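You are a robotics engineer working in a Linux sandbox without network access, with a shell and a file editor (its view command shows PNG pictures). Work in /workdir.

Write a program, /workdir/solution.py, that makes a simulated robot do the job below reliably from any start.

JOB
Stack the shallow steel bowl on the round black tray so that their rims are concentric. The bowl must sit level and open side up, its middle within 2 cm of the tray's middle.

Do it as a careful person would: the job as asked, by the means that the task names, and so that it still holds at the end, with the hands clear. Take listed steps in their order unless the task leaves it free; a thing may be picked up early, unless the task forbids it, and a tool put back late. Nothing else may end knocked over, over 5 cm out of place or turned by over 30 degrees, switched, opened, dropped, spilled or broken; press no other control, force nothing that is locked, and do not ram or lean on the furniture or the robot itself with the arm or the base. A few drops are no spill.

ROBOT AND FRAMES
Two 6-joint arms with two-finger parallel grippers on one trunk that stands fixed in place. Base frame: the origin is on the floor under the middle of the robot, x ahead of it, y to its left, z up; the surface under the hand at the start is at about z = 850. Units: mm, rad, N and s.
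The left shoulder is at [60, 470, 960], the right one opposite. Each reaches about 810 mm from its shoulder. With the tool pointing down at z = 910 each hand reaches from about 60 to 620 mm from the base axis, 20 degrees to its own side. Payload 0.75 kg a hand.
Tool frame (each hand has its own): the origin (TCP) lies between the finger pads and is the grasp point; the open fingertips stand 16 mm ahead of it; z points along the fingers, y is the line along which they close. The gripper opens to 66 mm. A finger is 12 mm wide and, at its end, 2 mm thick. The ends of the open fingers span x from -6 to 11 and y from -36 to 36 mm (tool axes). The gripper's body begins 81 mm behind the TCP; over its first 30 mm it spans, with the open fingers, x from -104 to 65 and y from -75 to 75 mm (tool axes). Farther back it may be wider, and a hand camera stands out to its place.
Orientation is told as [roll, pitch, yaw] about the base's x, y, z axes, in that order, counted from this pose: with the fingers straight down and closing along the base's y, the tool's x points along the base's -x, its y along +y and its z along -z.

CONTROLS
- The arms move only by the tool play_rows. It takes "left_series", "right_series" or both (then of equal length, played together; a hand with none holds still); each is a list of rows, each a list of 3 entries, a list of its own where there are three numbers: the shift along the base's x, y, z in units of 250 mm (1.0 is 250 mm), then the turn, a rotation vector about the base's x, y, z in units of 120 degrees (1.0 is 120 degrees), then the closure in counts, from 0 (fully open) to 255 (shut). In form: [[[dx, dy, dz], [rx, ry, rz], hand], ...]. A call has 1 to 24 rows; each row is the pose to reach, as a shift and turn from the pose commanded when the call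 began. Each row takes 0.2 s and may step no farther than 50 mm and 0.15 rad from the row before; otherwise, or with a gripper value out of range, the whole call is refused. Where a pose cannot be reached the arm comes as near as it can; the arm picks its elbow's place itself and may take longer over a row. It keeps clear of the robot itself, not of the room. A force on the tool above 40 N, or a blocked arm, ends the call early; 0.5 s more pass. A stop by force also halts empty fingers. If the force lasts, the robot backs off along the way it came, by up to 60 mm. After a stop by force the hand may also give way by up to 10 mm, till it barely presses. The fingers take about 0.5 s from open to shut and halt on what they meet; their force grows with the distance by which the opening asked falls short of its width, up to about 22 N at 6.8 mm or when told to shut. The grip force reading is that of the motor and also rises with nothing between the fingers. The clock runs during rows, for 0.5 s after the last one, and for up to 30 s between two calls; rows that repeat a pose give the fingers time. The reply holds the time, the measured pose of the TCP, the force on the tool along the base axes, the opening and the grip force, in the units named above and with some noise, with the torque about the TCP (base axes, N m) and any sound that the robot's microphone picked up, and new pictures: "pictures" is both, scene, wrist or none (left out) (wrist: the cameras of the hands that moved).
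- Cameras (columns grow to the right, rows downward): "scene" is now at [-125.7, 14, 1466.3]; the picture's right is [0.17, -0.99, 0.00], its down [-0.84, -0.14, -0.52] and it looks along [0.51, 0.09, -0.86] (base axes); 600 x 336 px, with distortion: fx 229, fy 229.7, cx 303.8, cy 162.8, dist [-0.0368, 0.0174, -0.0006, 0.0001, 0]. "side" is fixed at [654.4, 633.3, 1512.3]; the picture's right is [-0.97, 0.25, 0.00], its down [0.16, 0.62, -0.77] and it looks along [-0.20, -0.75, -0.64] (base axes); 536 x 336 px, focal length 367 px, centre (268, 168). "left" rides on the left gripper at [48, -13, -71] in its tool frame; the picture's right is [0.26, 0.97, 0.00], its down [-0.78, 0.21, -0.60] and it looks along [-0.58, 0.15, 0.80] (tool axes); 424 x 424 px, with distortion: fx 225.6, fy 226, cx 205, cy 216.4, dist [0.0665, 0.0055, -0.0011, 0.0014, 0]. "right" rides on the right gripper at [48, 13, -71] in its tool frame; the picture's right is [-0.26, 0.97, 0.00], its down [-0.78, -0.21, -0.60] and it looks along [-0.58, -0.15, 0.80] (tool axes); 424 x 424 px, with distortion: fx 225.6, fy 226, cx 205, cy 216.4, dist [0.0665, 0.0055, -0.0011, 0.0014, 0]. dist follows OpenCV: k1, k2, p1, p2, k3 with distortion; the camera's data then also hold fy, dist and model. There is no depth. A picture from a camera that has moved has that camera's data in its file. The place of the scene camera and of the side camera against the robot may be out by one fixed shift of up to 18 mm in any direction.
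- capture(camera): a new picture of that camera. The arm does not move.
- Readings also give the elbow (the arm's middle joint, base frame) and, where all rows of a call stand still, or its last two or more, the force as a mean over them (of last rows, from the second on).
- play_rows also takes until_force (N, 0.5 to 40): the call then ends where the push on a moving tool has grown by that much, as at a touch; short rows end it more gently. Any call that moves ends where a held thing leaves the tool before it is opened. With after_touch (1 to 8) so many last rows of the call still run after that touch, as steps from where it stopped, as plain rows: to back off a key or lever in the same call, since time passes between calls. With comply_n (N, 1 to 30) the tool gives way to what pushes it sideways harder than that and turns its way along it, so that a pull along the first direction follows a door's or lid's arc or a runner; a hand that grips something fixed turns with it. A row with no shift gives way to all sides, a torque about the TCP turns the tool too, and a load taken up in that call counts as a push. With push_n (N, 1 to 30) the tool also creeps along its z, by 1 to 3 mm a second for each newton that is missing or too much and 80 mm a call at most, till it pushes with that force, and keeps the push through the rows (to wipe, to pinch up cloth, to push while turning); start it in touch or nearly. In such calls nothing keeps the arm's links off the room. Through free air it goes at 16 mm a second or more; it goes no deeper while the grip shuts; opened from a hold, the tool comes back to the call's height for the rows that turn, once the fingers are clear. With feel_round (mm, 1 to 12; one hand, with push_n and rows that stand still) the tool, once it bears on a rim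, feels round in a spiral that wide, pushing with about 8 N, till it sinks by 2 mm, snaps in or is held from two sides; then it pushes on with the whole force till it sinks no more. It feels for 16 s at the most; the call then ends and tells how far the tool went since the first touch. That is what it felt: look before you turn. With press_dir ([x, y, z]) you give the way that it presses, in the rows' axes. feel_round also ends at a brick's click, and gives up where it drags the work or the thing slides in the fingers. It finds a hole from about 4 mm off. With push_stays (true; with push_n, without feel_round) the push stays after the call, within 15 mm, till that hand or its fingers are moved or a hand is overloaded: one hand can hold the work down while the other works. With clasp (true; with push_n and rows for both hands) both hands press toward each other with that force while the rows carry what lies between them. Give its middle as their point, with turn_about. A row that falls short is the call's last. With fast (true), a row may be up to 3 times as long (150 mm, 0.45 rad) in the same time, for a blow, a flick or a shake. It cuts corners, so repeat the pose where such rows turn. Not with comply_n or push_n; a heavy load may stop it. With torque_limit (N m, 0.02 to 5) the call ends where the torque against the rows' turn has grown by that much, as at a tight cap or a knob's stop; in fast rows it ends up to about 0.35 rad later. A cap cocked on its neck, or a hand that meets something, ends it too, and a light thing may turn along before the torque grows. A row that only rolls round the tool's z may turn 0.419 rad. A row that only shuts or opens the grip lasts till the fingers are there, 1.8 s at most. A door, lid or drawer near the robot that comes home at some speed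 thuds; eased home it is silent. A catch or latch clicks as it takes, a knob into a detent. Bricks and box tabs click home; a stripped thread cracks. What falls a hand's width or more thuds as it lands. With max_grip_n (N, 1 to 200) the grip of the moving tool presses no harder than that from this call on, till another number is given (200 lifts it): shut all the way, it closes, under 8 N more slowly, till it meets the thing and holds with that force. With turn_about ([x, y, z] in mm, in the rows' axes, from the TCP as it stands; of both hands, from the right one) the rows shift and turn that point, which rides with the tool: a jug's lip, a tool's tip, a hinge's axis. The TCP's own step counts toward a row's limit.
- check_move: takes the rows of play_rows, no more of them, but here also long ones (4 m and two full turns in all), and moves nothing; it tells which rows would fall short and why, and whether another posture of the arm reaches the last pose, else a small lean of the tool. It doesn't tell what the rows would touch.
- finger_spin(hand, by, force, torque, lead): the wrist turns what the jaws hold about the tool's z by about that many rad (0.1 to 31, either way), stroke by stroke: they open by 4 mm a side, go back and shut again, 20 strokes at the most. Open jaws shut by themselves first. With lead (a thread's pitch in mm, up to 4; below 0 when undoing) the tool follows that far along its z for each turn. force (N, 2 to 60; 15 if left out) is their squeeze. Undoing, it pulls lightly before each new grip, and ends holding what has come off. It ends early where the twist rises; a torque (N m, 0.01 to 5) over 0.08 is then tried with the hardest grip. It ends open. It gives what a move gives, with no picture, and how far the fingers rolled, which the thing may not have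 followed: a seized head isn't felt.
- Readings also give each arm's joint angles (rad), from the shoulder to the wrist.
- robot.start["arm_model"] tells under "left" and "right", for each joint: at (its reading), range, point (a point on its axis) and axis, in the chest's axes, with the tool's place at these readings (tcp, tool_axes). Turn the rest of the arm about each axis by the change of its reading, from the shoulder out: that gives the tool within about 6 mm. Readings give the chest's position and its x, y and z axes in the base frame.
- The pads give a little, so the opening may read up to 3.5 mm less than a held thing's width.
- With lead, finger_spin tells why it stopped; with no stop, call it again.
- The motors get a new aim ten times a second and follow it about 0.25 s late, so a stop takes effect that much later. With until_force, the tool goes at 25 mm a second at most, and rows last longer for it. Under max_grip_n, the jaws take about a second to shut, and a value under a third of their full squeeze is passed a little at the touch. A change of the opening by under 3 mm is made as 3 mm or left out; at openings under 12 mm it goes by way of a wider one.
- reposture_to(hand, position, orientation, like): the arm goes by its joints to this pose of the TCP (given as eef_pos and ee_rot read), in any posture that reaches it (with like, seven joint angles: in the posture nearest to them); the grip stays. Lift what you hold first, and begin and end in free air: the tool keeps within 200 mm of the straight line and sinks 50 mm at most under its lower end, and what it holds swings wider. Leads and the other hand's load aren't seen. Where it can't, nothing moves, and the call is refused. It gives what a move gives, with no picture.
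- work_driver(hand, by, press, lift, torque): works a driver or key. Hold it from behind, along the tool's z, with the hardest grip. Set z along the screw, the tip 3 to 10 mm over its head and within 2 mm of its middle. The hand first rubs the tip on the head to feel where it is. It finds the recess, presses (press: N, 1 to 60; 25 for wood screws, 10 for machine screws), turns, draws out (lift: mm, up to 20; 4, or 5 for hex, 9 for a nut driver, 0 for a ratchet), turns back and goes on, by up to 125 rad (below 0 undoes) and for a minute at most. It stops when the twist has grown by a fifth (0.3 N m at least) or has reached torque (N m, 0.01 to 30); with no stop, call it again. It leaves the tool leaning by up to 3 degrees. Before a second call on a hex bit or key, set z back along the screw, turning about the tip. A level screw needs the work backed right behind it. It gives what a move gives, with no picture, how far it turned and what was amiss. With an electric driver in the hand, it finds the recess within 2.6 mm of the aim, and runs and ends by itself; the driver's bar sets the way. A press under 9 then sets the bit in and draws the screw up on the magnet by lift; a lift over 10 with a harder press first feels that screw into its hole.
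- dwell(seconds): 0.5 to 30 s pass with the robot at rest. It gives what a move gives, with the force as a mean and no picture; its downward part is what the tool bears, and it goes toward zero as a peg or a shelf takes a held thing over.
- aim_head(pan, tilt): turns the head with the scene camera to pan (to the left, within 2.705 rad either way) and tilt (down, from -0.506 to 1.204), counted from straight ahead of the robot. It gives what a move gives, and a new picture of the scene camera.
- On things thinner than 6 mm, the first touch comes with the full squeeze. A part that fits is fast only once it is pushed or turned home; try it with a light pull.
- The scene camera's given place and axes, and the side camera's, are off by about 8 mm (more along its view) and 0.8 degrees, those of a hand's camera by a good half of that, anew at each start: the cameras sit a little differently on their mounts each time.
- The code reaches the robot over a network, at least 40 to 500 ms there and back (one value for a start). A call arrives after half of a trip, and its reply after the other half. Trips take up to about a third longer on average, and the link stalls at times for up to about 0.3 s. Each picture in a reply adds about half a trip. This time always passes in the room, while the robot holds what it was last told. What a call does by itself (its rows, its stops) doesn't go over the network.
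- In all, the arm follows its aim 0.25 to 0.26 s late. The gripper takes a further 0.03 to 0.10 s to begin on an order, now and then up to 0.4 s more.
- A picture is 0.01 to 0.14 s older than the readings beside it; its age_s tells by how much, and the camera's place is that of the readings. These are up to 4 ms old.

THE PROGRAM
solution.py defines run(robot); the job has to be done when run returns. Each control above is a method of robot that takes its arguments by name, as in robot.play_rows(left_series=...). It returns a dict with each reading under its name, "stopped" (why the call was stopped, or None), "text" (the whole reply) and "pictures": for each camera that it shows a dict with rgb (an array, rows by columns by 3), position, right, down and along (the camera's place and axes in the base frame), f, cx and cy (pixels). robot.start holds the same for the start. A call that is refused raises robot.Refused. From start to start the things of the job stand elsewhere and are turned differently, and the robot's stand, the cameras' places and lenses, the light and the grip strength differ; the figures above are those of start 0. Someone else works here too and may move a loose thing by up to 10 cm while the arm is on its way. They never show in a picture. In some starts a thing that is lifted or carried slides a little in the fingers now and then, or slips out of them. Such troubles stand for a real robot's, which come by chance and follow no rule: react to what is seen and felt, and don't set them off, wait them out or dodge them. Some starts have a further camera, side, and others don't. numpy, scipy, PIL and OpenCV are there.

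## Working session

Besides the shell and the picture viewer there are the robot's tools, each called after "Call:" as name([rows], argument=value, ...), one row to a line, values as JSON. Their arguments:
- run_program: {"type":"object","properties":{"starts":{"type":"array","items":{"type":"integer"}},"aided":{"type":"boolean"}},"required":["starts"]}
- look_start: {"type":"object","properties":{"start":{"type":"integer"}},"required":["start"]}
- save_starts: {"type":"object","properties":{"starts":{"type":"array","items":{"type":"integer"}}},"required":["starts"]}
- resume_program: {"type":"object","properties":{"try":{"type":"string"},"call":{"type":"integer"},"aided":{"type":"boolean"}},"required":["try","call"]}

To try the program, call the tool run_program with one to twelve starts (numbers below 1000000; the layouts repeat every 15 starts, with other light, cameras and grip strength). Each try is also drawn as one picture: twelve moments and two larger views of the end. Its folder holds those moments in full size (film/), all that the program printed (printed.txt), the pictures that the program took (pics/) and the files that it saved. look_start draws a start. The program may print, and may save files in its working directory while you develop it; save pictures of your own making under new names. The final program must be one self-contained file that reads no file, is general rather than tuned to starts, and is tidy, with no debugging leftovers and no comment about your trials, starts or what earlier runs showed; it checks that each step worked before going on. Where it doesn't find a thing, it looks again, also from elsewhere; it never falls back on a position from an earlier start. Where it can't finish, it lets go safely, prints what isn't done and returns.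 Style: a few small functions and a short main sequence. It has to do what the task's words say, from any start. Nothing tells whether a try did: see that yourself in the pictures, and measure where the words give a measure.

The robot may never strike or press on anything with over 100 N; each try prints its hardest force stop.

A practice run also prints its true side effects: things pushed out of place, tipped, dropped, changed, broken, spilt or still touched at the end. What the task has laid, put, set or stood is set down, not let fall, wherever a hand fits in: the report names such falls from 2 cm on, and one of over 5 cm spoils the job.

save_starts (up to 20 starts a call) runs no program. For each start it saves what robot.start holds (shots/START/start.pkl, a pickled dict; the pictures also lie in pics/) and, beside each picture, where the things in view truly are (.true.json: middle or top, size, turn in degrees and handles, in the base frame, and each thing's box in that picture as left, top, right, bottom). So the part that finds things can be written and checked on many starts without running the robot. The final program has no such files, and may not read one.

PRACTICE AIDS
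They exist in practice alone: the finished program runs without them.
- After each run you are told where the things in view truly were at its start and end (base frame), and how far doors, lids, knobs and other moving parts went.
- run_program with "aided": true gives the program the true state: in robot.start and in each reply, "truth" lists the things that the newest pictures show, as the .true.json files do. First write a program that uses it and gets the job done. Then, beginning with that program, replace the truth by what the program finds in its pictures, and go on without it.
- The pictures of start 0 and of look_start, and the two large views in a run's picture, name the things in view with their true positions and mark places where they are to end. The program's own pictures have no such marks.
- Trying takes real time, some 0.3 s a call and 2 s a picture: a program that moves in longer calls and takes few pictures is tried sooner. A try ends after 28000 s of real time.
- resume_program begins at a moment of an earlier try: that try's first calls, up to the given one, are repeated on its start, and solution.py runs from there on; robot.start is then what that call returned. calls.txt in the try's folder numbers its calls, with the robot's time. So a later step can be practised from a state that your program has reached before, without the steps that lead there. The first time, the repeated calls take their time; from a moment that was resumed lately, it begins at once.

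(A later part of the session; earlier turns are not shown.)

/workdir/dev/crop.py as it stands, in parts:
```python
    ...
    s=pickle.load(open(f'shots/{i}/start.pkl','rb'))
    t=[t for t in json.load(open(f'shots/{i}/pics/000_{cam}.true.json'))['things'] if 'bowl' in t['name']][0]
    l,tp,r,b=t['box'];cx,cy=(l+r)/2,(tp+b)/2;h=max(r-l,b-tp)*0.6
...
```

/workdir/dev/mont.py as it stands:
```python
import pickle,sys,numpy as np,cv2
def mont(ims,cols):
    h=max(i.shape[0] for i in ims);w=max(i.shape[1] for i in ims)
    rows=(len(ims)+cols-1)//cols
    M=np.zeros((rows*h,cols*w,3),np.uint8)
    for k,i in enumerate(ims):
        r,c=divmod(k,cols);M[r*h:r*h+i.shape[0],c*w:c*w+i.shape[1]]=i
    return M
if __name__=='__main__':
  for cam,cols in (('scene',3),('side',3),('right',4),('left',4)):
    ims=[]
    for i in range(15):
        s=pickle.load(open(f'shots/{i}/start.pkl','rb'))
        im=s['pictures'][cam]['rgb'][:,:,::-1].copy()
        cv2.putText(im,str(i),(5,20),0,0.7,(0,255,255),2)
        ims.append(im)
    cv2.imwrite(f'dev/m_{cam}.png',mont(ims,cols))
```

View /workdir/dev/edges.png

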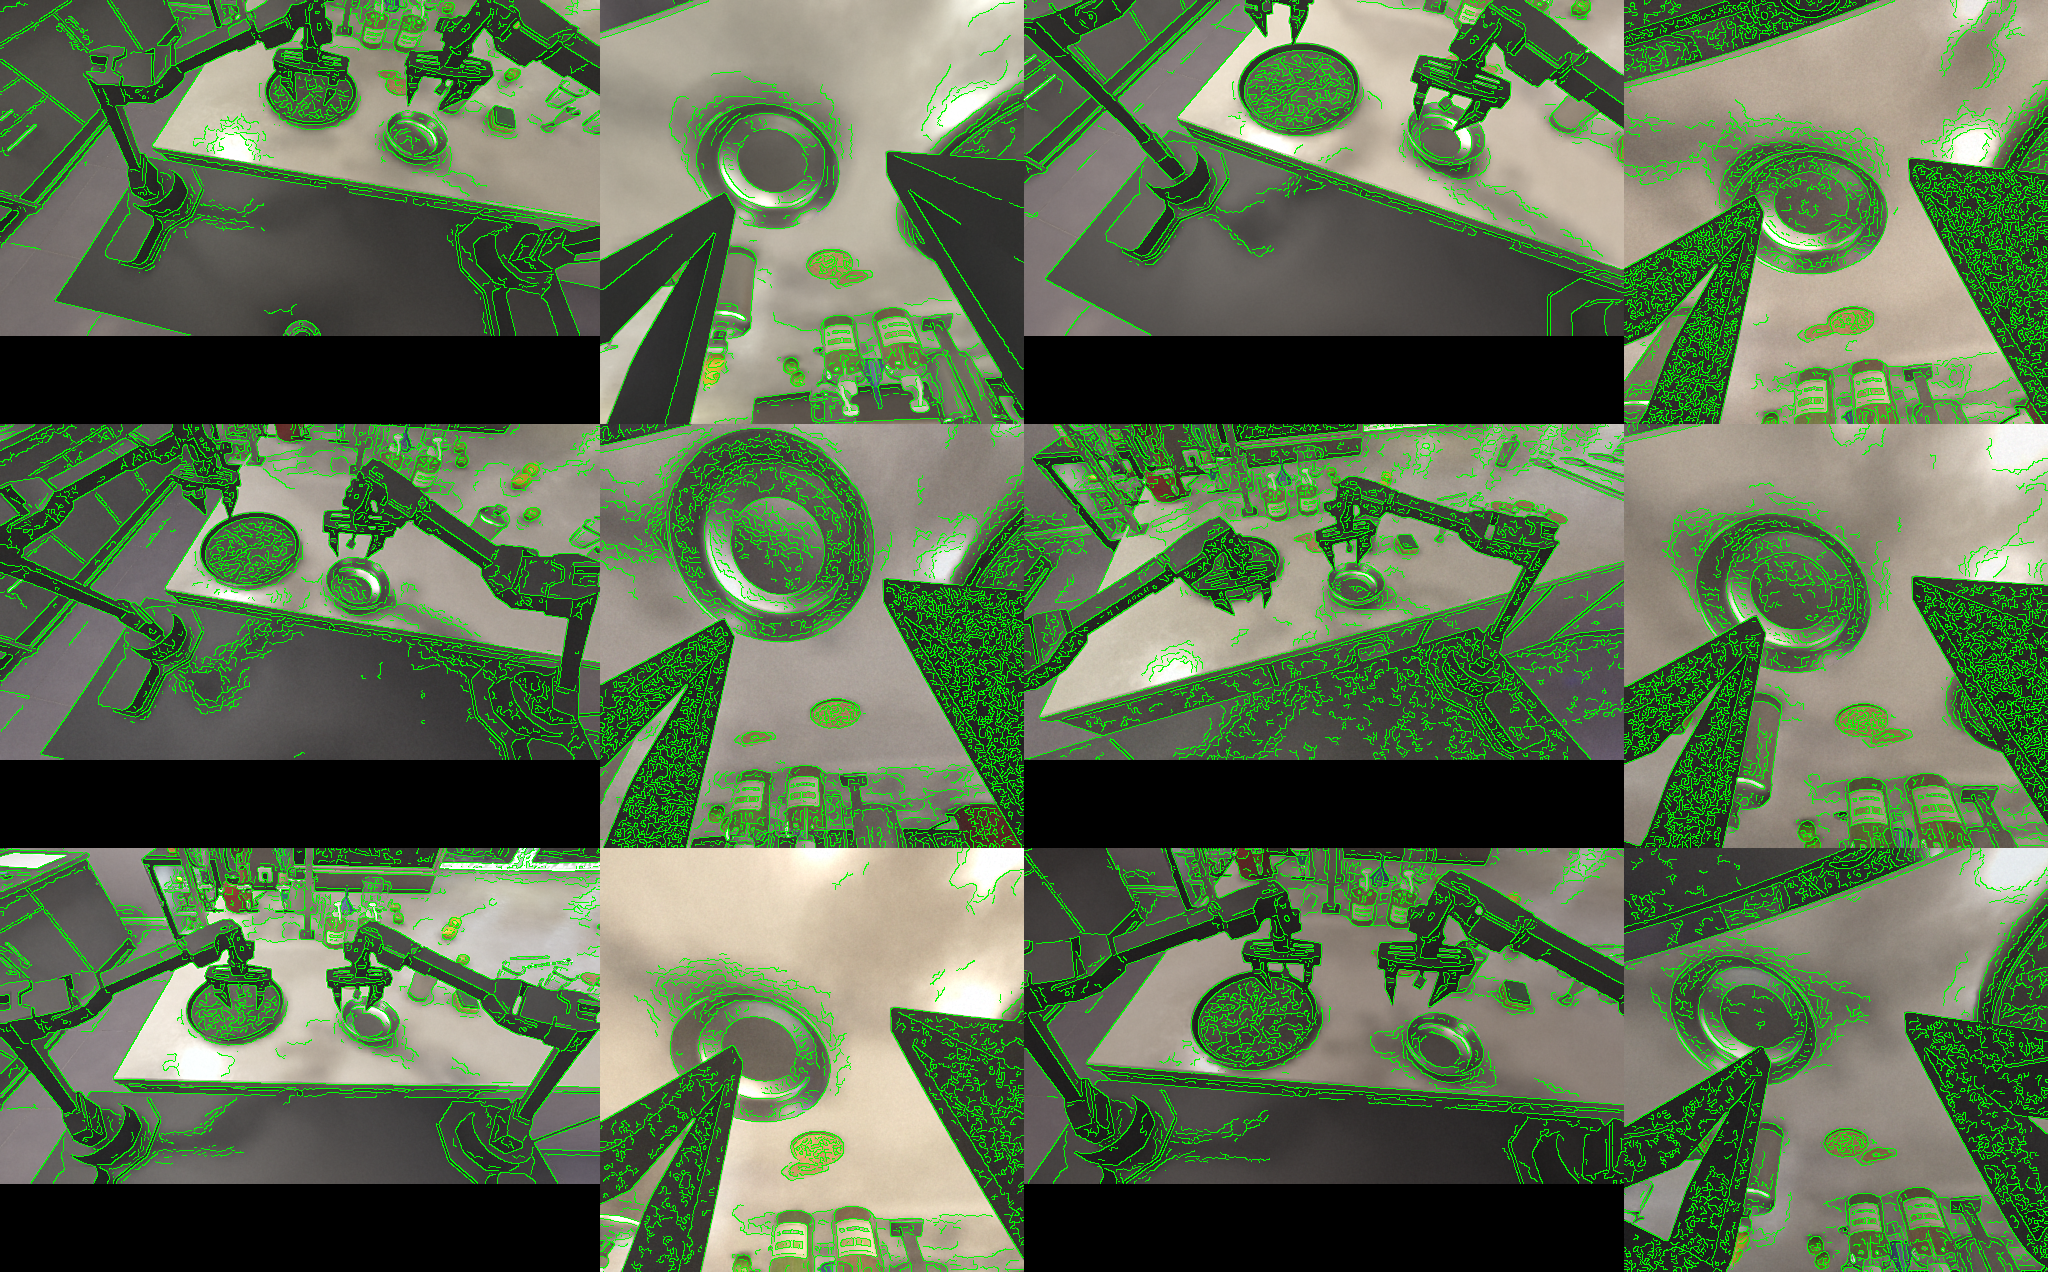

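```bash
cd /workdir; cat > dev/vis0.py <<'E'
import pickle,json,cv2,numpy as np,sys
from scipy.ndimage import map_coordinates
def project(pic,P):
    d=P-pic['position']
    z=np.maximum(d@pic['along'],1.0)
    x=np.clip(d@pic['right']/z,-2,2);y=np.clip(d@pic['down']/z,-2,2)
    k1,k2,p1,p2,k3=pic.get('dist',np.zeros(5))
    r2=x*x+y*y;k=1+r2*(k1+r2*(k2+r2*k3))
    u=x*k+2*p1*x*y+p2*(r2+2*x*x);v=y*k+p1*(r2+2*y*y)+2*p2*x*y
    return np.stack([pic['cx']+pic['f']*u,pic['cy']+pic.get('fy',pic['f'])*v],-1)
def edge_field(rgb,eps=0.008):
    g=np.log(rgb.astype(np.float32)+50)
    g=cv2.GaussianBlur(g,(0,0),0.8)-cv2.GaussianBlur(g,(0,0),3.0)
    gx=cv2.Sobel(g,cv2.CV_32F,1,0)/8;gy=cv2.Sobel(g,cv2.CV_32F,0,1)/8
    xx,yy,xy=(gx*gx).mean(2),(gy*gy).mean(2),(gx*gy).mean(2)
    peak=cv2.dilate(xx+yy,np.ones((5,5),np.uint8))+eps**2
    return np.dstack([(xx-yy)/peak,2*xy/peak])
def sample(im,uv):
    s=uv.shape[:-1];m=uv.reshape(-1,s[-1],2).astype(np.float32)
    out=np.concatenate([cv2.remap(im,m[i:i+30000],None,cv2.INTER_LINEAR) for i in range(0,len(m),30000)])
    return out.reshape(s+im.shape[2:])
def ring(poses,r,h,n=72,ell=0,yaw=0):
    a=np.arange(n)*2*np.pi/n
    N=np.c_[poses[:,3:5],np.ones(len(poses))];N/=np.linalg.norm(N,axis=1,keepdims=True)
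    U=np.cross([0,1,0],N);U/=np.linalg.norm(U,axis=1,keepdims=True);V=np.cross(N,U)
    r=np.reshape(r,(-1,1,1));h=np.reshape(h,(-1,1,1))
    r=r+np.reshape(ell,(-1,1,1))*np.cos(2*(a-yaw))[None,:,None]
    return poses[:,None,:3]+h*N[:,None]+r*(np.cos(a)[None,:,None]*U[:,None]+np.sin(a)[None,:,None]*V[:,None])
def support(pic,F,P):
    uv=project(pic,P);t=np.roll(uv,1,1)-np.roll(uv,-1,1)
    f=sample(F,uv)
    return (f[...,0]*(t[...,1]**2-t[...,0]**2)-f[...,1]*2*t[...,0]*t[...,1])/((t**2).sum(-1)+1e-9)
def cem(fun,x0,sig,iters=14,n=600,seed=0):
    rng=np.random.default_rng(seed);m=np.array(x0,float);C=np.diag(np.square(sig))
    for k in range(iters):
        X=rng.multivariate_normal(m,C,n);X[0]=m
        s=fun(X,k/(iters-1));E=X[np.argsort(-s)[:n//15]]
        d=E-m;C=0.8*d.T@d/len(E)+0.2*C;m=E.mean(0)
    return m,fun(m[None],1)[0]
def truth(i,cam,name):
    t=[t for t in json.load(open(f'shots/{i}/pics/000_{cam}.true.json'))['things'] if name in t['name']]
    return t[0] if t else None
def draw(pic,rings,k=3):
    im=cv2.resize(pic['rgb'][:,:,::-1],None,fx=k,fy=k,interpolation=cv2.INTER_CUBIC)
    for P in rings:
        for u in project(pic,P): cv2.circle(im,(int((u[0]+.5)*k),int((u[1]+.5)*k)),1,(0,255,0),-1)
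    return im
def crop(im,uv,k=3,size=450):
    c=(uv.min(0)+uv.max(0))/2*k;h=(uv.max(0)-uv.min(0)).max()*0.62*k;s=size/2/h
    return cv2.warpAffine(im,np.array([[s,0,size/2-s*c[0]],[0,s,size/2-s*c[1]]]),(size,size),flags=cv2.INTER_LINEAR)
E
cat > dev/shape.py <<'E'
import sys;sys.path.insert(0,'dev')
from vis0 import *
from mont import mont
np.set_printoptions(precision=2,suppress=True,linewidth=150)
for cam in ('side','scene','right'):
  ims=[];res=[]
  for i in range(20):
    s=pickle.load(open(f'shots/{i}/start.pkl','rb'));pic=s['pictures'][cam];t=truth(i,cam,'bowl')
    if not t: continue
    F=edge_field(pic['rgb']);Fs=[cv2.GaussianBlur(F,(0,0),b) for b in (2.5,1.2)]+[F]
    c=np.array(t['centre'][:2]+[850,0,0])
    g=np.arange(-48,49,3.);X=np.array([[a,b,z,0,0] for a in g for b in g for z in ((-20,-10,0,10,20) if cam=='right' else (0,))])+c
    sc=support(pic,Fs[1],ring(X,94,51)).mean(1)+.5*support(pic,Fs[1],ring(X,52,2)).mean(1)
    x0=X[sc.argmax()]
    yaw=np.radians(t['yaw'])
    if cam=='right':
        def fun(X,p):
            Fk=Fs[1 if p<.4 else 2]
            return support(pic,Fk,ring(X[:,:5],94,51,ell=X[:,7],yaw=yaw)).mean(1)+.6*support(pic,Fk,ring(X[:,:5],X[:,5],X[:,6])).mean(1)
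        m,sv=cem(fun,np.r_[x0,52,2,0],[5,5,5,.05,.05,1.5,.01,.8],iters=25,n=1500)
        R=[ring(m[None,:5],94,51,ell=m[7],yaw=yaw)[0],ring(m[None,:5],m[5],m[6])[0]]
    else:
        def fun(X,p):
            Fk=Fs[1 if p<.4 else 2]
            return support(pic,Fk,ring(X[:,:5],X[:,7],51)).mean(1)+.6*support(pic,Fk,ring(X[:,:5],X[:,5],X[:,6])).mean(1)
        m,sv=cem(fun,np.r_[x0,52,2,94],[4,4,.01,.0001,.0001,2,2,2],iters=20)
        R=[ring(m[None,:5],m[7],51)[0],ring(m[None,:5],m[5],m[6])[0]]
    print(cam,i,(m[:5]-c)*[1,1,1,57.3,57.3],m[5:],round(sv,2));res.append(m[5:])
    ims.append(crop(draw(pic,R),project(pic,R[0]),size=400))
  print(np.median(res,0))
  cv2.imwrite(f'dev/fit_{cam}.png',mont(ims,5))
E
time python3 dev/shape.py
```

```text
side 0 [ 1.58 31.56 -0.02  0.    0.02] [56.84  2.12 91.48] 0.71
side 1 [ 4.16 14.73  0.01  0.01 -0.04] [49.46 13.13 93.32] 0.72
side 2 [-5.53 -9.14  0.09  0.31  0.25] [58.74  2.43 94.55] 0.71
side 3 [10.03 11.37  0.   -0.01 -0.03] [50.36  7.72 91.05] 0.86
side 4 [  4.56 -16.19   0.01   0.    -0.01] [50.86  5.31 94.25] 0.92
side 5 [ -4.07 -10.46   0.     0.     0.02] [51.29  6.34 92.47] 0.96
side 6 [-2.15 -8.   -0.01 -0.03 -0.01] [52.02  6.4  94.83] 0.78
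side 7 [-3.9   1.2   0.13  0.18  0.01] [57.45  3.96 93.72] 0.71
side 8 [-2.18 -4.3  -0.   -0.02 -0.01] [50.38  7.36 92.23] 0.97
side 9 [16.03  6.88 -0.02  0.03  0.03] [55.43  4.22 92.36] 0.8
side 10 [ 4.42 -8.3   0.01 -0.02  0.01] [50.59  5.54 93.33] 0.73
side 11 [-5.14  6.07  0.01 -0.03  0.11] [51.55  2.76 89.67] 0.69
side 12 [ 8.69 12.84  0.   -0.    0.  ] [50.25  5.52 91.37] 1.0
side 13 [-8.37 -5.63  0.03  0.09 -0.1 ] [52.25  7.24 93.5 ] 0.83
side 14 [ 0.96  5.5  -0.   -0.01  0.02] [50.37  5.35 91.06] 0.82
side 15 [ 13.87 -19.57  -0.02   0.     0.  ] [50.73  7.89 91.83] 0.95
side 16 [20.96 -2.63 -0.03 -0.09  0.06] [51.06  6.58 92.15] 0.76
side 17 [ 1.72  1.23  0.   -0.01 -0.01] [50.94  7.14 91.45] 0.84
side 18 [ 1.48  2.32  0.02  0.06 -0.01] [50.59  8.15 91.97] 0.88
side 19 [ 0.5   0.98  0.08 -0.   -0.02] [51.82  5.99 93.63] 0.81
[51.    6.16 92.3 ]
scene 0 [-9.01 -6.99  0.    0.    0.  ] [61.83 -3.06 91.98] 0.76
scene 1 [ 2.51 11.58  0.    0.   -0.01] [49.12 10.4  88.71] 0.79
scene 2 [-22.89  -6.02   0.05  -0.02   0.01] [58.93  0.65 91.72] 0.53
scene 3 [ 7.69 18.07 -0.   -0.01 -0.01] [56.42  0.88 93.48] 0.53
scene 4 [16.49 -2.93  0.01 -0.05  0.03] [52.15  6.49 93.93] 0.8
scene 5 [-5.36 -1.78  0.03  0.02 -0.  ] [55.91  0.45 92.27] 0.57
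scene 6 [ 0.44 -6.57  0.09  0.02  0.02] [51.34  6.27 92.32] 0.72
scene 7 [-13.9   -9.02   0.01  -0.     0.01] [60.    2.54 92.36] 0.75
scene 8 [-11.5   11.78   0.     0.02  -0.01] [52.34  5.64 91.5 ] 0.72
scene 9 [14.84 -6.94  0.02 -0.06 -0.  ] [52.24 12.33 96.96] 0.76
scene 10 [-11.12  -1.04  -0.01   0.07   0.02] [53.18  5.72 89.87] 0.64
scene 11 [ 3.59 19.58  0.02  0.03 -0.03] [61.57  0.32 92.1 ] 0.61
scene 12 [-32.89  25.08   0.02  -0.01   0.01] [48.67 14.67 88.45] 0.61
scene 13 [ -2.79 -14.24   0.08   0.01   0.01] [50.74 10.49 92.91] 0.5
scene 14 [-12.42  26.59   0.    -0.01   0.01] [50.58 14.03 93.19] 0.75
scene 15 [-21.77  -0.61   0.01  -0.01   0.  ] [58.97  2.52 91.48] 0.67
scene 16 [10.83 11.31  0.03 -0.02  0.05] [61.34 -0.74 92.49] 0.68
scene 17 [-3.46 17.09  0.03  0.   -0.01] [50.    9.12 90.76] 0.52
scene 18 [ 5.93  5.39  0.02 -0.02 -0.01] [50.59 11.84 93.41] 0.67
scene 19 [12.33 11.67  0.03 -0.01  0.03] [52.01  6.64 93.17] 0.76
[52.29  6.   92.29]
right 0 [-14.03 -12.86  -8.85   0.45   1.3 ] [52.68  2.05  2.36] 0.81
right 1 [-11.39   9.16  -4.89  -0.08   0.59] [52.44  2.09  0.76] 0.7
right 2 [-1.43 -5.02 -5.09  0.7  -0.8 ] [49.14  2.03 -0.93] 0.66
right 3 [ 10.64 -18.52  -0.07   0.38   2.44] [49.76  2.01 -0.18] 0.72
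right 4 [-13.09  -7.54   0.22  -0.05   1.31] [51.76  2.07 -1.03] 0.72
right 5 [  0.65   9.17 -18.04  -1.79  -2.16] [53.02  2.05 -1.9 ] 0.78
right 6 [12.36 -6.53  3.33 -1.52  0.88] [49.92  2.   -0.65] 0.63
right 7 [ 2.65  0.79 -5.11 -7.85 -4.49] [50.04  2.03  3.24] 0.79
right 8 [ 6.41  9.73 -5.88 -6.51  0.44] [52.33  2.   -2.03] 0.78
right 9 [ 18.4   -6.81 -12.95   0.15   7.09] [51.29  2.    4.86] 0.78
right 10 [ 1.92 -2.86 -4.74 -4.28 -0.01] [52.91  2.03  2.08] 0.68
right 11 [-49.39 -50.37 -19.47  -2.62  -1.05] [52.07  2.    0.22] 0.0
right 12 [11.28 -2.04 -5.63 -7.82  1.93] [51.85  2.01 -4.63] 0.71
right 13 [23.73  5.02 -2.61 -8.89  0.23] [53.47  1.98 -3.46] 0.87
right 14 [-16.38  -4.32 -18.11   1.3    0.5 ] [52.37  2.03 -2.29] 0.76
right 15 [ -5.74  -8.89 -15.39  -3.32  -0.28] [50.77  2.02  1.35] 0.85
right 16 [ -8.24   2.   -13.98  -2.56   1.2 ] [52.83  2.08  3.25] 0.73
right 17 [  9.19  -9.74 -20.88  -1.91   5.06] [52.7   2.05 -4.42] 0.79
right 18 [  6.08 -16.83  -2.86  -0.3    3.16] [48.36  2.01  1.33] 0.62
right 19 [ -7.15  -2.38 -11.62   0.93   2.13] [51.72  2.07 -0.86] 0.77
[51.96  2.03 -0.41]
real	0m15.939s
user	0m16.066s
sys	0m0.561s
```

View /workdir/dev/fit_right.png

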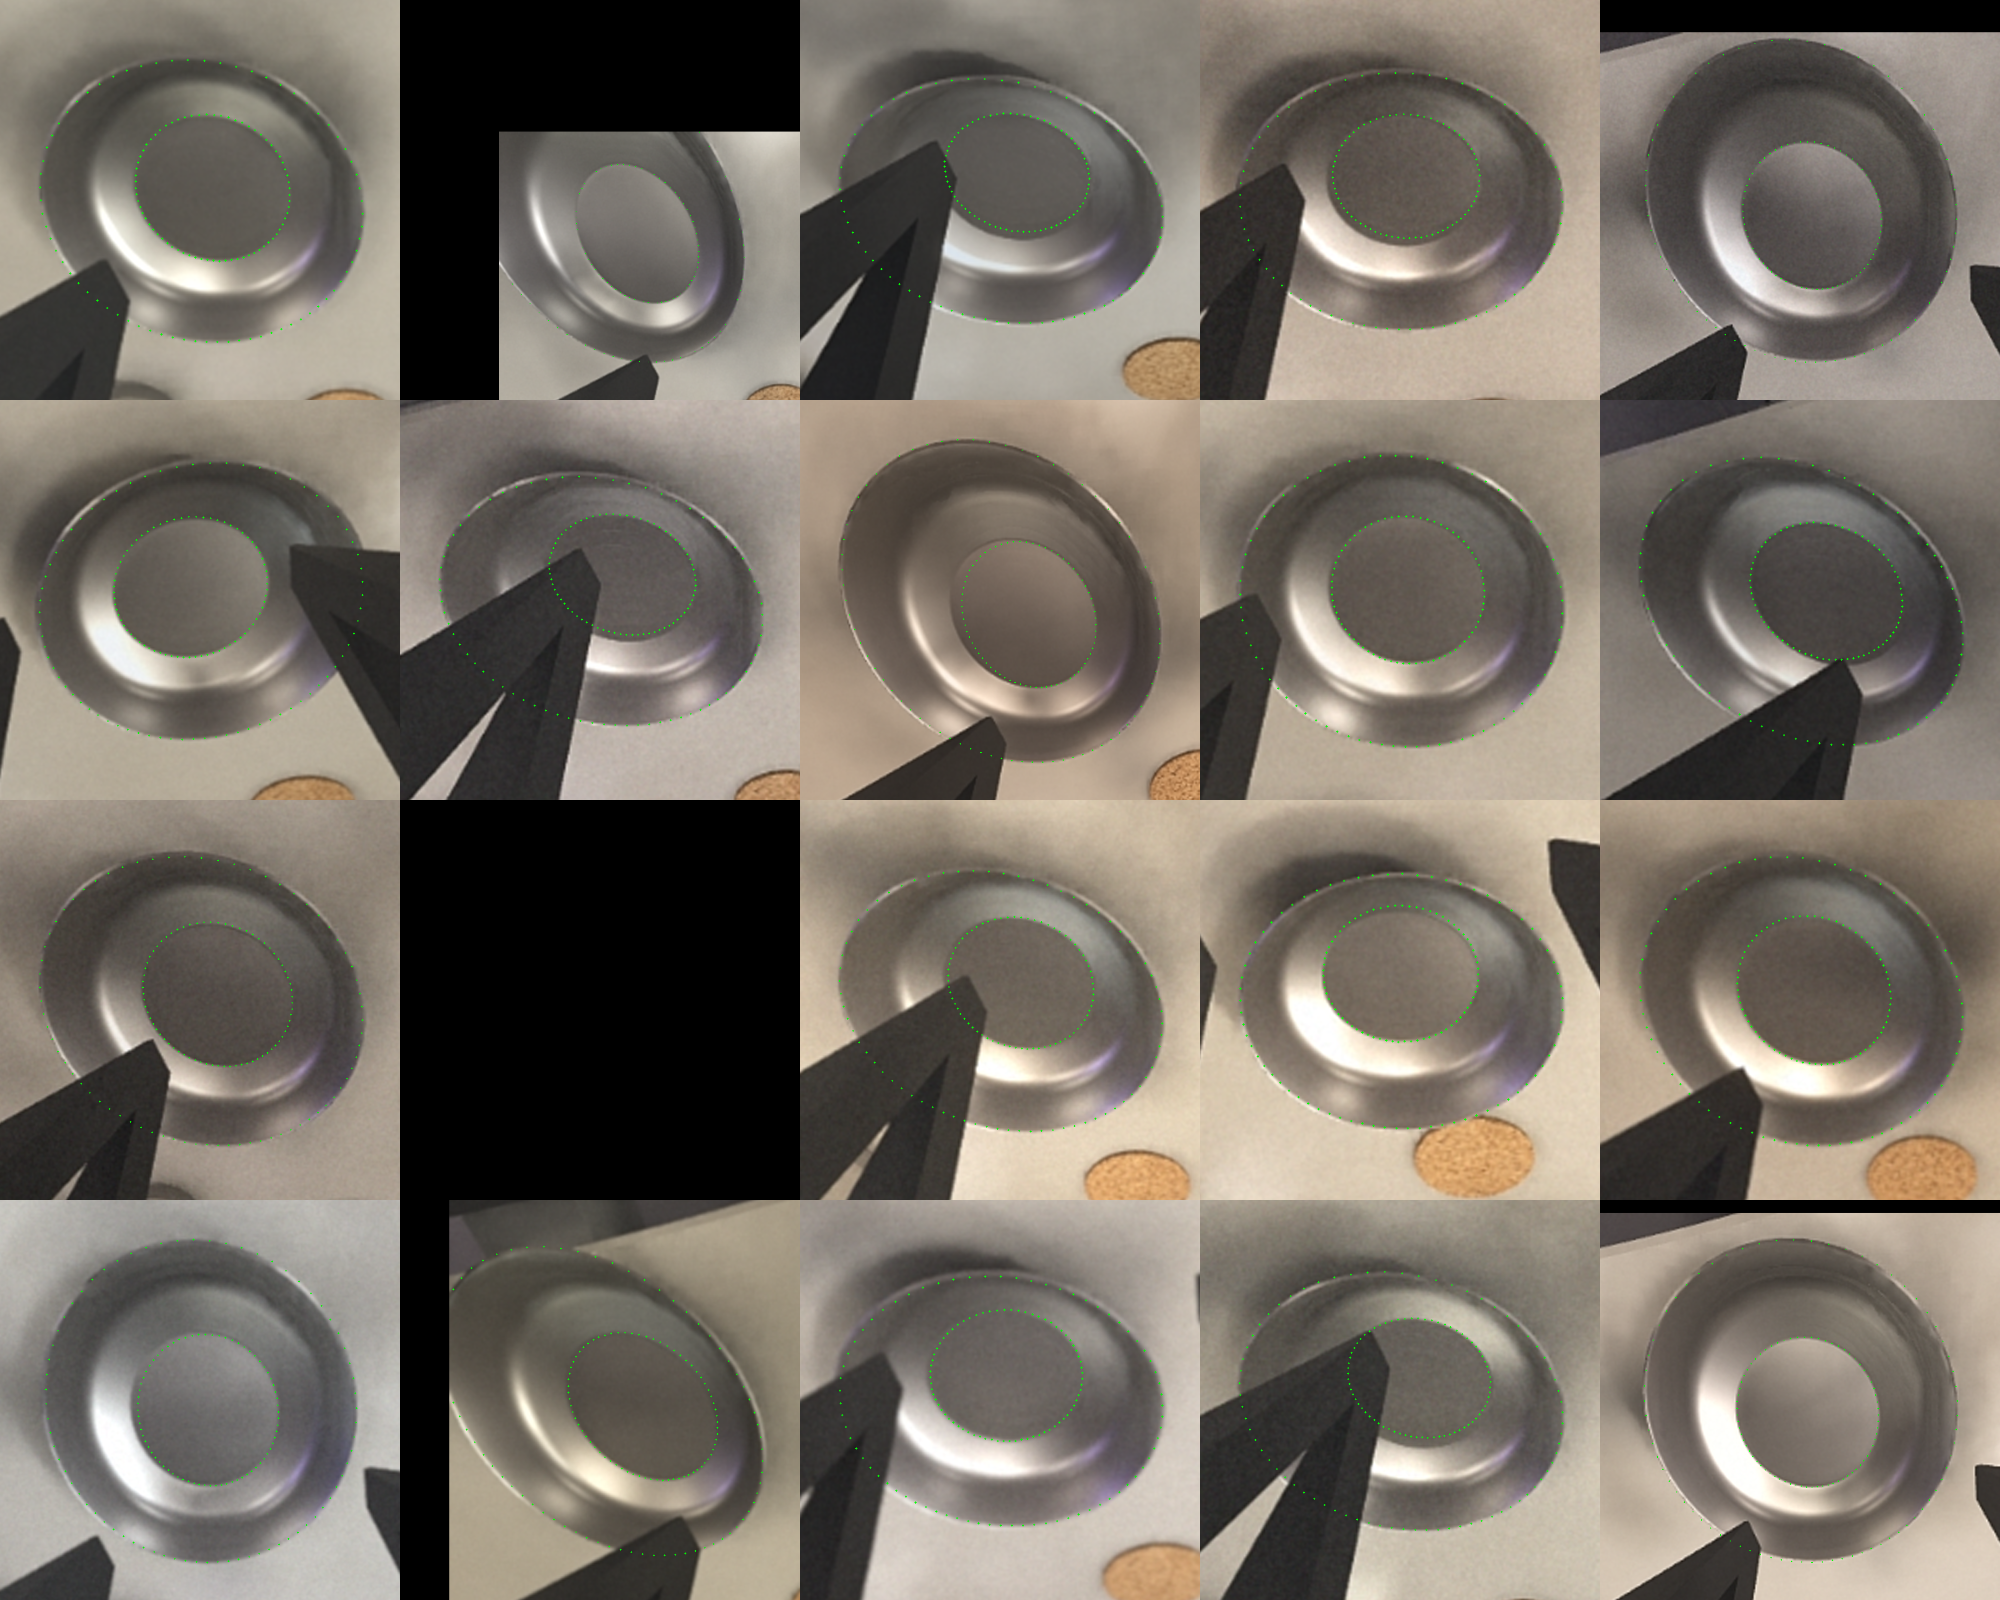

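```bash
cd /workdir; cat > dev/shape2.py <<'E'
import sys;sys.path.insert(0,'dev')
from vis0 import *
from mont import mont
from scipy.optimize import minimize
np.set_printoptions(precision=2,suppress=True,linewidth=150)
for cam in ('right',):
  ims=[];res=[]
  for i in range(20):
    if i==11: continue
    s=pickle.load(open(f'shots/{i}/start.pkl','rb'));pic=s['pictures'][cam];t=truth(i,cam,'bowl')
    if not t: continue
    F=edge_field(pic['rgb']);Fs=[cv2.GaussianBlur(F,(0,0),b) for b in (2.5,1.2)]+[F]
    c=np.array(t['centre'][:2]+[850,0,0])
    g=np.arange(-48,49,3.);X=np.array([[a,b,z,0,0] for a in g for b in g for z in ((-20,-10,0,10,20) if cam=='right' else (0,))])+c
    sc=support(pic,Fs[0],ring(X,92.5,51)).mean(1)+.5*support(pic,Fs[0],ring(X,51,6)).mean(1)
    x0=X[sc.argmax()]
    def fun(X,p):
        Fk=Fs[0 if p<.2 else 1 if p<.5 else 2]
        return support(pic,Fk,ring(X[:,:5],92.5,51,n=120)).mean(1)+.6*support(pic,Fk,ring(X[:,:5],X[:,5],X[:,6])).mean(1)
    m,sv=cem(fun,np.r_[x0,51,6],[5,5,5,.05,.05,1,2],iters=40,n=1000)
    R=[ring(m[None,:5],92.5,51)[0],ring(m[None,:5],m[5],m[6])[0]]
    print(cam,i,(m[:5]-c)*[1,1,1,57.3,57.3],m[5:],round(sv,2));res.append(m[5:])
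    ims.append(crop(draw(pic,R),project(pic,R[0]),size=400))
  print(np.median(res,0))
  cv2.imwrite(f'dev/fit_{cam}.png',mont(ims,5))
ims=[]
for cam in ('side','scene'):
  res=[]
  for i in range(20):
    s=pickle.load(open(f'shots/{i}/start.pkl','rb'));pic=s['pictures'][cam];t=truth(i,cam,'tray')
    F=edge_field(pic['rgb']);Fs=[cv2.GaussianBlur(F,(0,0),b) for b in (2.5,1.2)]+[F]
    c=np.array(t['centre'][:2]+[850,0,0])
    g=np.arange(-48,49,3.);X=np.array([[a,b,0,0,0] for a in g for b in g])+c
    x0=X[support(pic,Fs[1],ring(X,174,24)).mean(1).argmax()]
    def fun(X,p):
        Fk=Fs[1 if p<.4 else 2]
        return support(pic,Fk,ring(X[:,:5],X[:,5],24)).mean(1)
    m,sv=cem(fun,np.r_[x0,174],[4,4,.001,.00001,.00001,3],iters=20)
    print(cam,i,(m[:2]-c[:2]),m[5:],round(sv,2));res.append(m[5:])
    R=[ring(m[None,:5],m[5],24)[0]]
    if i in (0,2,4,5,8,12): ims.append(crop(draw(pic,R,5),project(pic,R[0]),5,size=500))
  print(np.median(res))
cv2.imwrite('dev/fit_tray.png',mont(ims,4))
E
time python3 dev/shape2.py
```

```text
right 0 [-19.58  -8.69  -0.48   4.68   0.18] [51.34  9.27] 0.84
right 1 [-11.89  13.16   0.09   0.48  -2.18] [50.69  8.87] 0.77
right 2 [-5.68 -2.47  0.57  2.02 -1.17] [51.21  9.46] 0.73
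right 3 [  7.39 -17.76   3.87   0.91   2.84] [51.2   9.71] 0.83
right 4 [-16.27  -4.53   4.93   3.63  -1.07] [49.75 12.48] 0.9
right 5 [-7.03  9.64 -8.01  2.52 -0.95] [50.79  8.39] 0.89
right 6 [ 8.96 -3.65  6.43 -2.33  0.2 ] [50.53  9.6 ] 0.67
right 7 [-1.22  2.86  0.78  1.01 -3.03] [49.84 11.89] 0.89
right 8 [-0.86 12.58  4.46 -1.57 -0.84] [50.51  9.26] 0.84
right 9 [12.75  4.35  1.27 -0.61 -2.08] [50.86 11.04] 0.77
right 10 [-2.46  1.84  2.15 -0.85 -1.56] [51.44  9.4 ] 0.72
right 12 [ 0.21  6.09  8.47 -0.79 -1.4 ] [50.95  9.24] 0.81
right 13 [11.08  8.19  9.8  -3.63 -1.64] [50.59 10.02] 0.9
right 14 [-21.24   0.06 -10.03   4.49  -1.87] [51.1   9.22] 0.79
right 15 [-10.41  -8.29  -7.91   2.81   1.17] [49.86 11.51] 0.87
right 16 [-11.96  11.36  -1.95   0.08  -3.62] [51.06  9.63] 0.78
right 17 [-4.31 -4.17 -5.32  2.7  -0.76] [51.15  8.97] 0.82
right 18 [  3.74 -14.56   0.91  -1.21   1.53] [50.82 10.62] 0.66
right 19 [-10.93  -0.09  -5.25   4.32  -0.4 ] [49.7  10.83] 0.94
[50.82  9.6 ]
side 0 [-0.17 17.95] [170.67] 0.71
side 1 [6.14 8.29] [173.59] 0.46
side 2 [-8.56 -9.59] [173.44] 0.58
side 3 [8.67 6.67] [171.82] 0.53
side 4 [  7.21 -17.98] [173.32] 0.66
side 5 [ -1.04 -13.19] [173.32] 0.61
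side 6 [ 3.13 -2.76] [175.24] 0.41
side 7 [-5.86 -6.45] [170.49] 0.48
side 8 [-2.4  -9.04] [172.01] 0.73
side 9 [10.06 -1.19] [171.72] 0.5
side 10 [ 2.05 -8.57] [172.82] 0.74
side 11 [-7.24 -4.34] [168.41] 0.55
side 12 [8.17 8.15] [172.67] 0.67
side 13 [-7.43 -3.54] [176.13] 0.61
side 14 [ 2.79 -0.66] [171.33] 0.63
side 15 [ 11.27 -24.57] [171.67] 0.6
side 16 [ 24.34 -11.76] [170.41] 0.51
side 17 [ 5.49 -6.19] [171.54] 0.72
side 18 [-1.15 -1.61] [173.19] 0.66
side 19 [0.13 0.91] [173.14] 0.52
172.34000652071364
scene 0 [ -2.19 -11.77] [171.93] 0.43
scene 1 [-3.8  -5.39] [168.38] 0.52
scene 2 [-37.92 -39.63] [166.83] 0.58
scene 3 [ 6.95 21.91] [175.25] 0.64
scene 4 [14.73  0.87] [175.24] 0.62
scene 5 [-6.58 -6.42] [171.19] 0.65
scene 6 [ -1.4  -11.23] [171.08] 0.68
scene 7 [-29.   -40.33] [173.06] 0.48
scene 8 [-16.97   9.08] [170.89] 0.49
scene 9 [ 5.73 -5.39] [173.56] 0.37
scene 10 [-18.64  -6.72] [169.95] 0.34
scene 11 [ 2.65 18.33] [172.66] 0.54
scene 12 [-27.76 -13.72] [179.42] 0.34
scene 13 [ -1.21 -17.58] [171.05] 0.6
scene 14 [-6.76 22.23] [172.26] 0.53
scene 15 [-37.88 -25.77] [173.29] 0.33
scene 16 [14.34 -4.42] [170.65] 0.51
scene 17 [-27.05 -11.89] [166.42] 0.5
scene 18 [3.73 1.4 ] [171.47] 0.68
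scene 19 [ 8.3  10.63] [172.51] 0.61
171.70134593568878
real	0m15.246s
user	0m15.313s
sys	0m0.540s
```

View /workdir/dev/fit_tray.png

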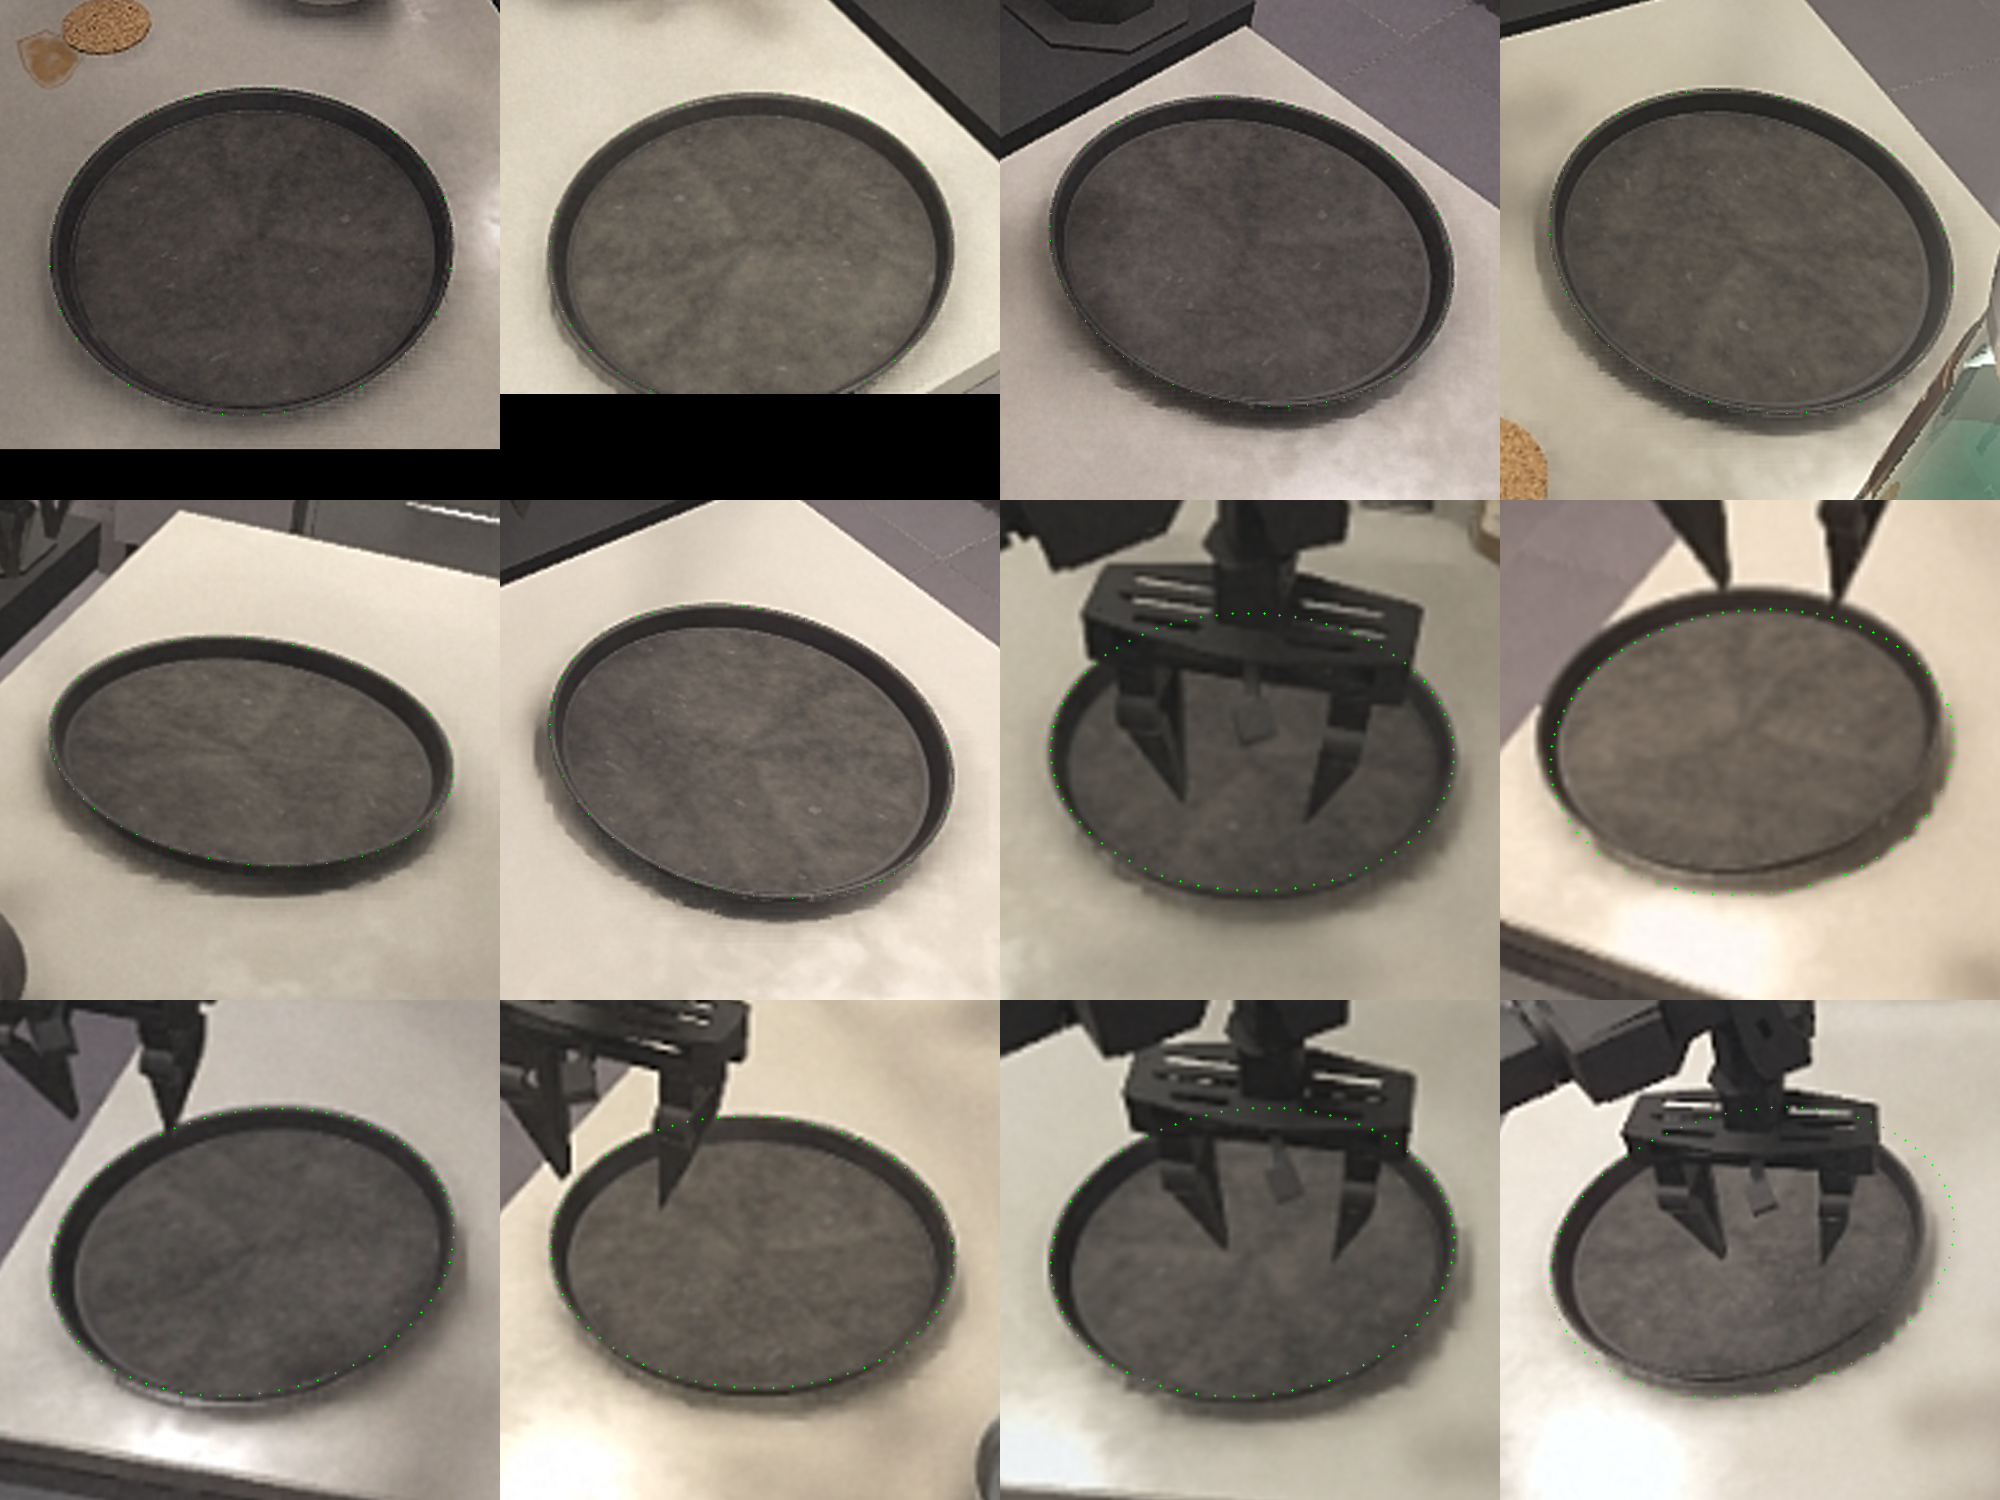

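```bash
cd /workdir; cat > solution.py <<'E'
import numpy as np, pickle
from scipy.spatial.transform import Rotation as Rot
np.set_printoptions(precision=1,suppress=True,linewidth=160)
SH={'left':np.array([60,470,960.]),'right':np.array([60,-470,960.])}
DOWN=Rot.from_euler('y',np.pi)
TILT=np.radians(28)
LOG=[]
class Rig:
    def __init__(s,robot):
        s.robot=robot;s.now=robot.start;s.grip={'left':0,'right':0};s.truth={}
        s.note('start',robot.start)
    def note(s,tag,r):
        for t in r.get('truth') or []: s.truth[t['name']]=t
        if r.get('pictures'):
            LOG.append((tag,dict(r)))
            for t in r.get('truth') or []:
                if 'bowl' in t['name'] or 'tray' in t['name']: print('   truth',tag,t['name'],t['centre'],t.get('tilt'),t.get('foot_top_z'))
    def pose(s,side):
        return np.array(s.now[side+'_eef_pos']),Rot.from_euler('xyz',s.now[side+'_ee_rot'])*DOWN
    def move(s,side,p,R,step=35,tag='',hold=1,**kw):
        p0,R0=s.pose(side);d=p-p0;w=(R*R0.inv()).as_rotvec()
        n=int(max(np.linalg.norm(d)/step,np.linalg.norm(w)/0.13))+1
        if n>22:
            s.move(side,p0+d/2,Rot.from_rotvec(w/2)*R0,step);return s.move(side,p,R,step,tag,hold,**kw)
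        fr=list(np.arange(1,n+1)/n)+[1]*hold
        rows=[[list(d*f/250),list(w*f/np.radians(120)),s.grip[side]] for f in fr]
        s.now=s.robot.play_rows(**{side+'_series':rows},**kw)
        p1,R1=s.pose(side)
        print(tag,side,'t',s.now['time_s'],'at',p1,'err',p1-p,np.degrees((R1*R.inv()).as_rotvec()),'F',s.now[side+'_ft_force'],s.now[side+'_moment'],'gap',s.now[side+'_finger_gap'],s.now[side+'_gripper_force'],s.now['stopped'])
        s.note(tag,s.now)
    def go(s,side,p,R,tag='',step=35,**kw):
        s.move(side,p,R,step,tag);s.move(side,p,R,step,tag+'+',**kw)
    def fingers(s,side,c,tag='',**kw):
        s.grip[side]=c;s.move(side,*s.pose(side),tag=tag,hold=3,**kw)
def grasp_pose(c,az,sgn):
    u=np.array([np.cos(az),np.sin(az),0]);ez=np.array([0,0,1.])
    z=u*np.sin(TILT)-ez*np.cos(TILT);y=sgn*(u*np.cos(TILT)+ez*np.sin(TILT))
    return c-92*u+51*ez+10*z,Rot.from_matrix(np.c_[np.cross(y,z),y,z])
def azim(side,c):
    d=c-SH[side];return np.arctan2(d[1],d[0])
def park(g,side):
    g.move(side,SH[side]+[210,0,140],DOWN,tag='park')
def carry(g,side,b,t,sgn):
    p,R=grasp_pose(b,azim(side,b),sgn);x,y,z=R.as_matrix().T
    g.go(side,p-110*z+40*x+40*sgn*y,R,'view',pictures='both')
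    g.go(side,p-55*z,R,'pre',pictures='both')
    g.go(side,p,R,'in',step=15,pictures='both')
    g.fingers(side,255,'shut',pictures='both');print(g.now['text'])
    g.go(side,p+[0,0,45],R,'lift',step=10,pictures='both')
    q,Q=grasp_pose(t,azim(side,t),sgn)
    g.go(side,np.r_[q[:2],p[2]+45],Q,'over',step=25,pictures='both')
    for h in (15,8,4,0,-4,-8):
        g.move(side,q+[0,0,h],Q,step=6,tag=f'down{h}',hold=2,pictures='wrist')
    g.fingers(side,60,'open',pictures='both')
    p,R=g.pose(side)
    g.move(side,p-90*R.as_matrix()[:,2],R,step=20,tag='out',pictures='both')
    g.grip[side]=0
    g.move(side,np.r_[g.pose(side)[0][:2],1050],R,tag='up')
    park(g,side)
def run(robot):
    g=Rig(robot)
    try:
        park(g,'left');park(g,'right')
        g.note('survey',robot.aim_head(pan=0.05,tilt=0.85))
        foot=lambda n:np.r_[g.truth[n]['centre'][:2],850.]
        b=foot('garnish bowl')
        if np.linalg.norm(b-SH['left'])>710:
            carry(g,'right',b,np.array([370,-70,850.]),1)
            g.note('survey',robot.capture(camera='scene'))
        carry(g,'left',foot('garnish bowl'),foot('round tray')+[0,0,7],-1)
        g.note('end',robot.capture(camera='scene'))
    finally:
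        pickle.dump(LOG,open('log.pkl','wb'))
E
```

```text
(no output)
```

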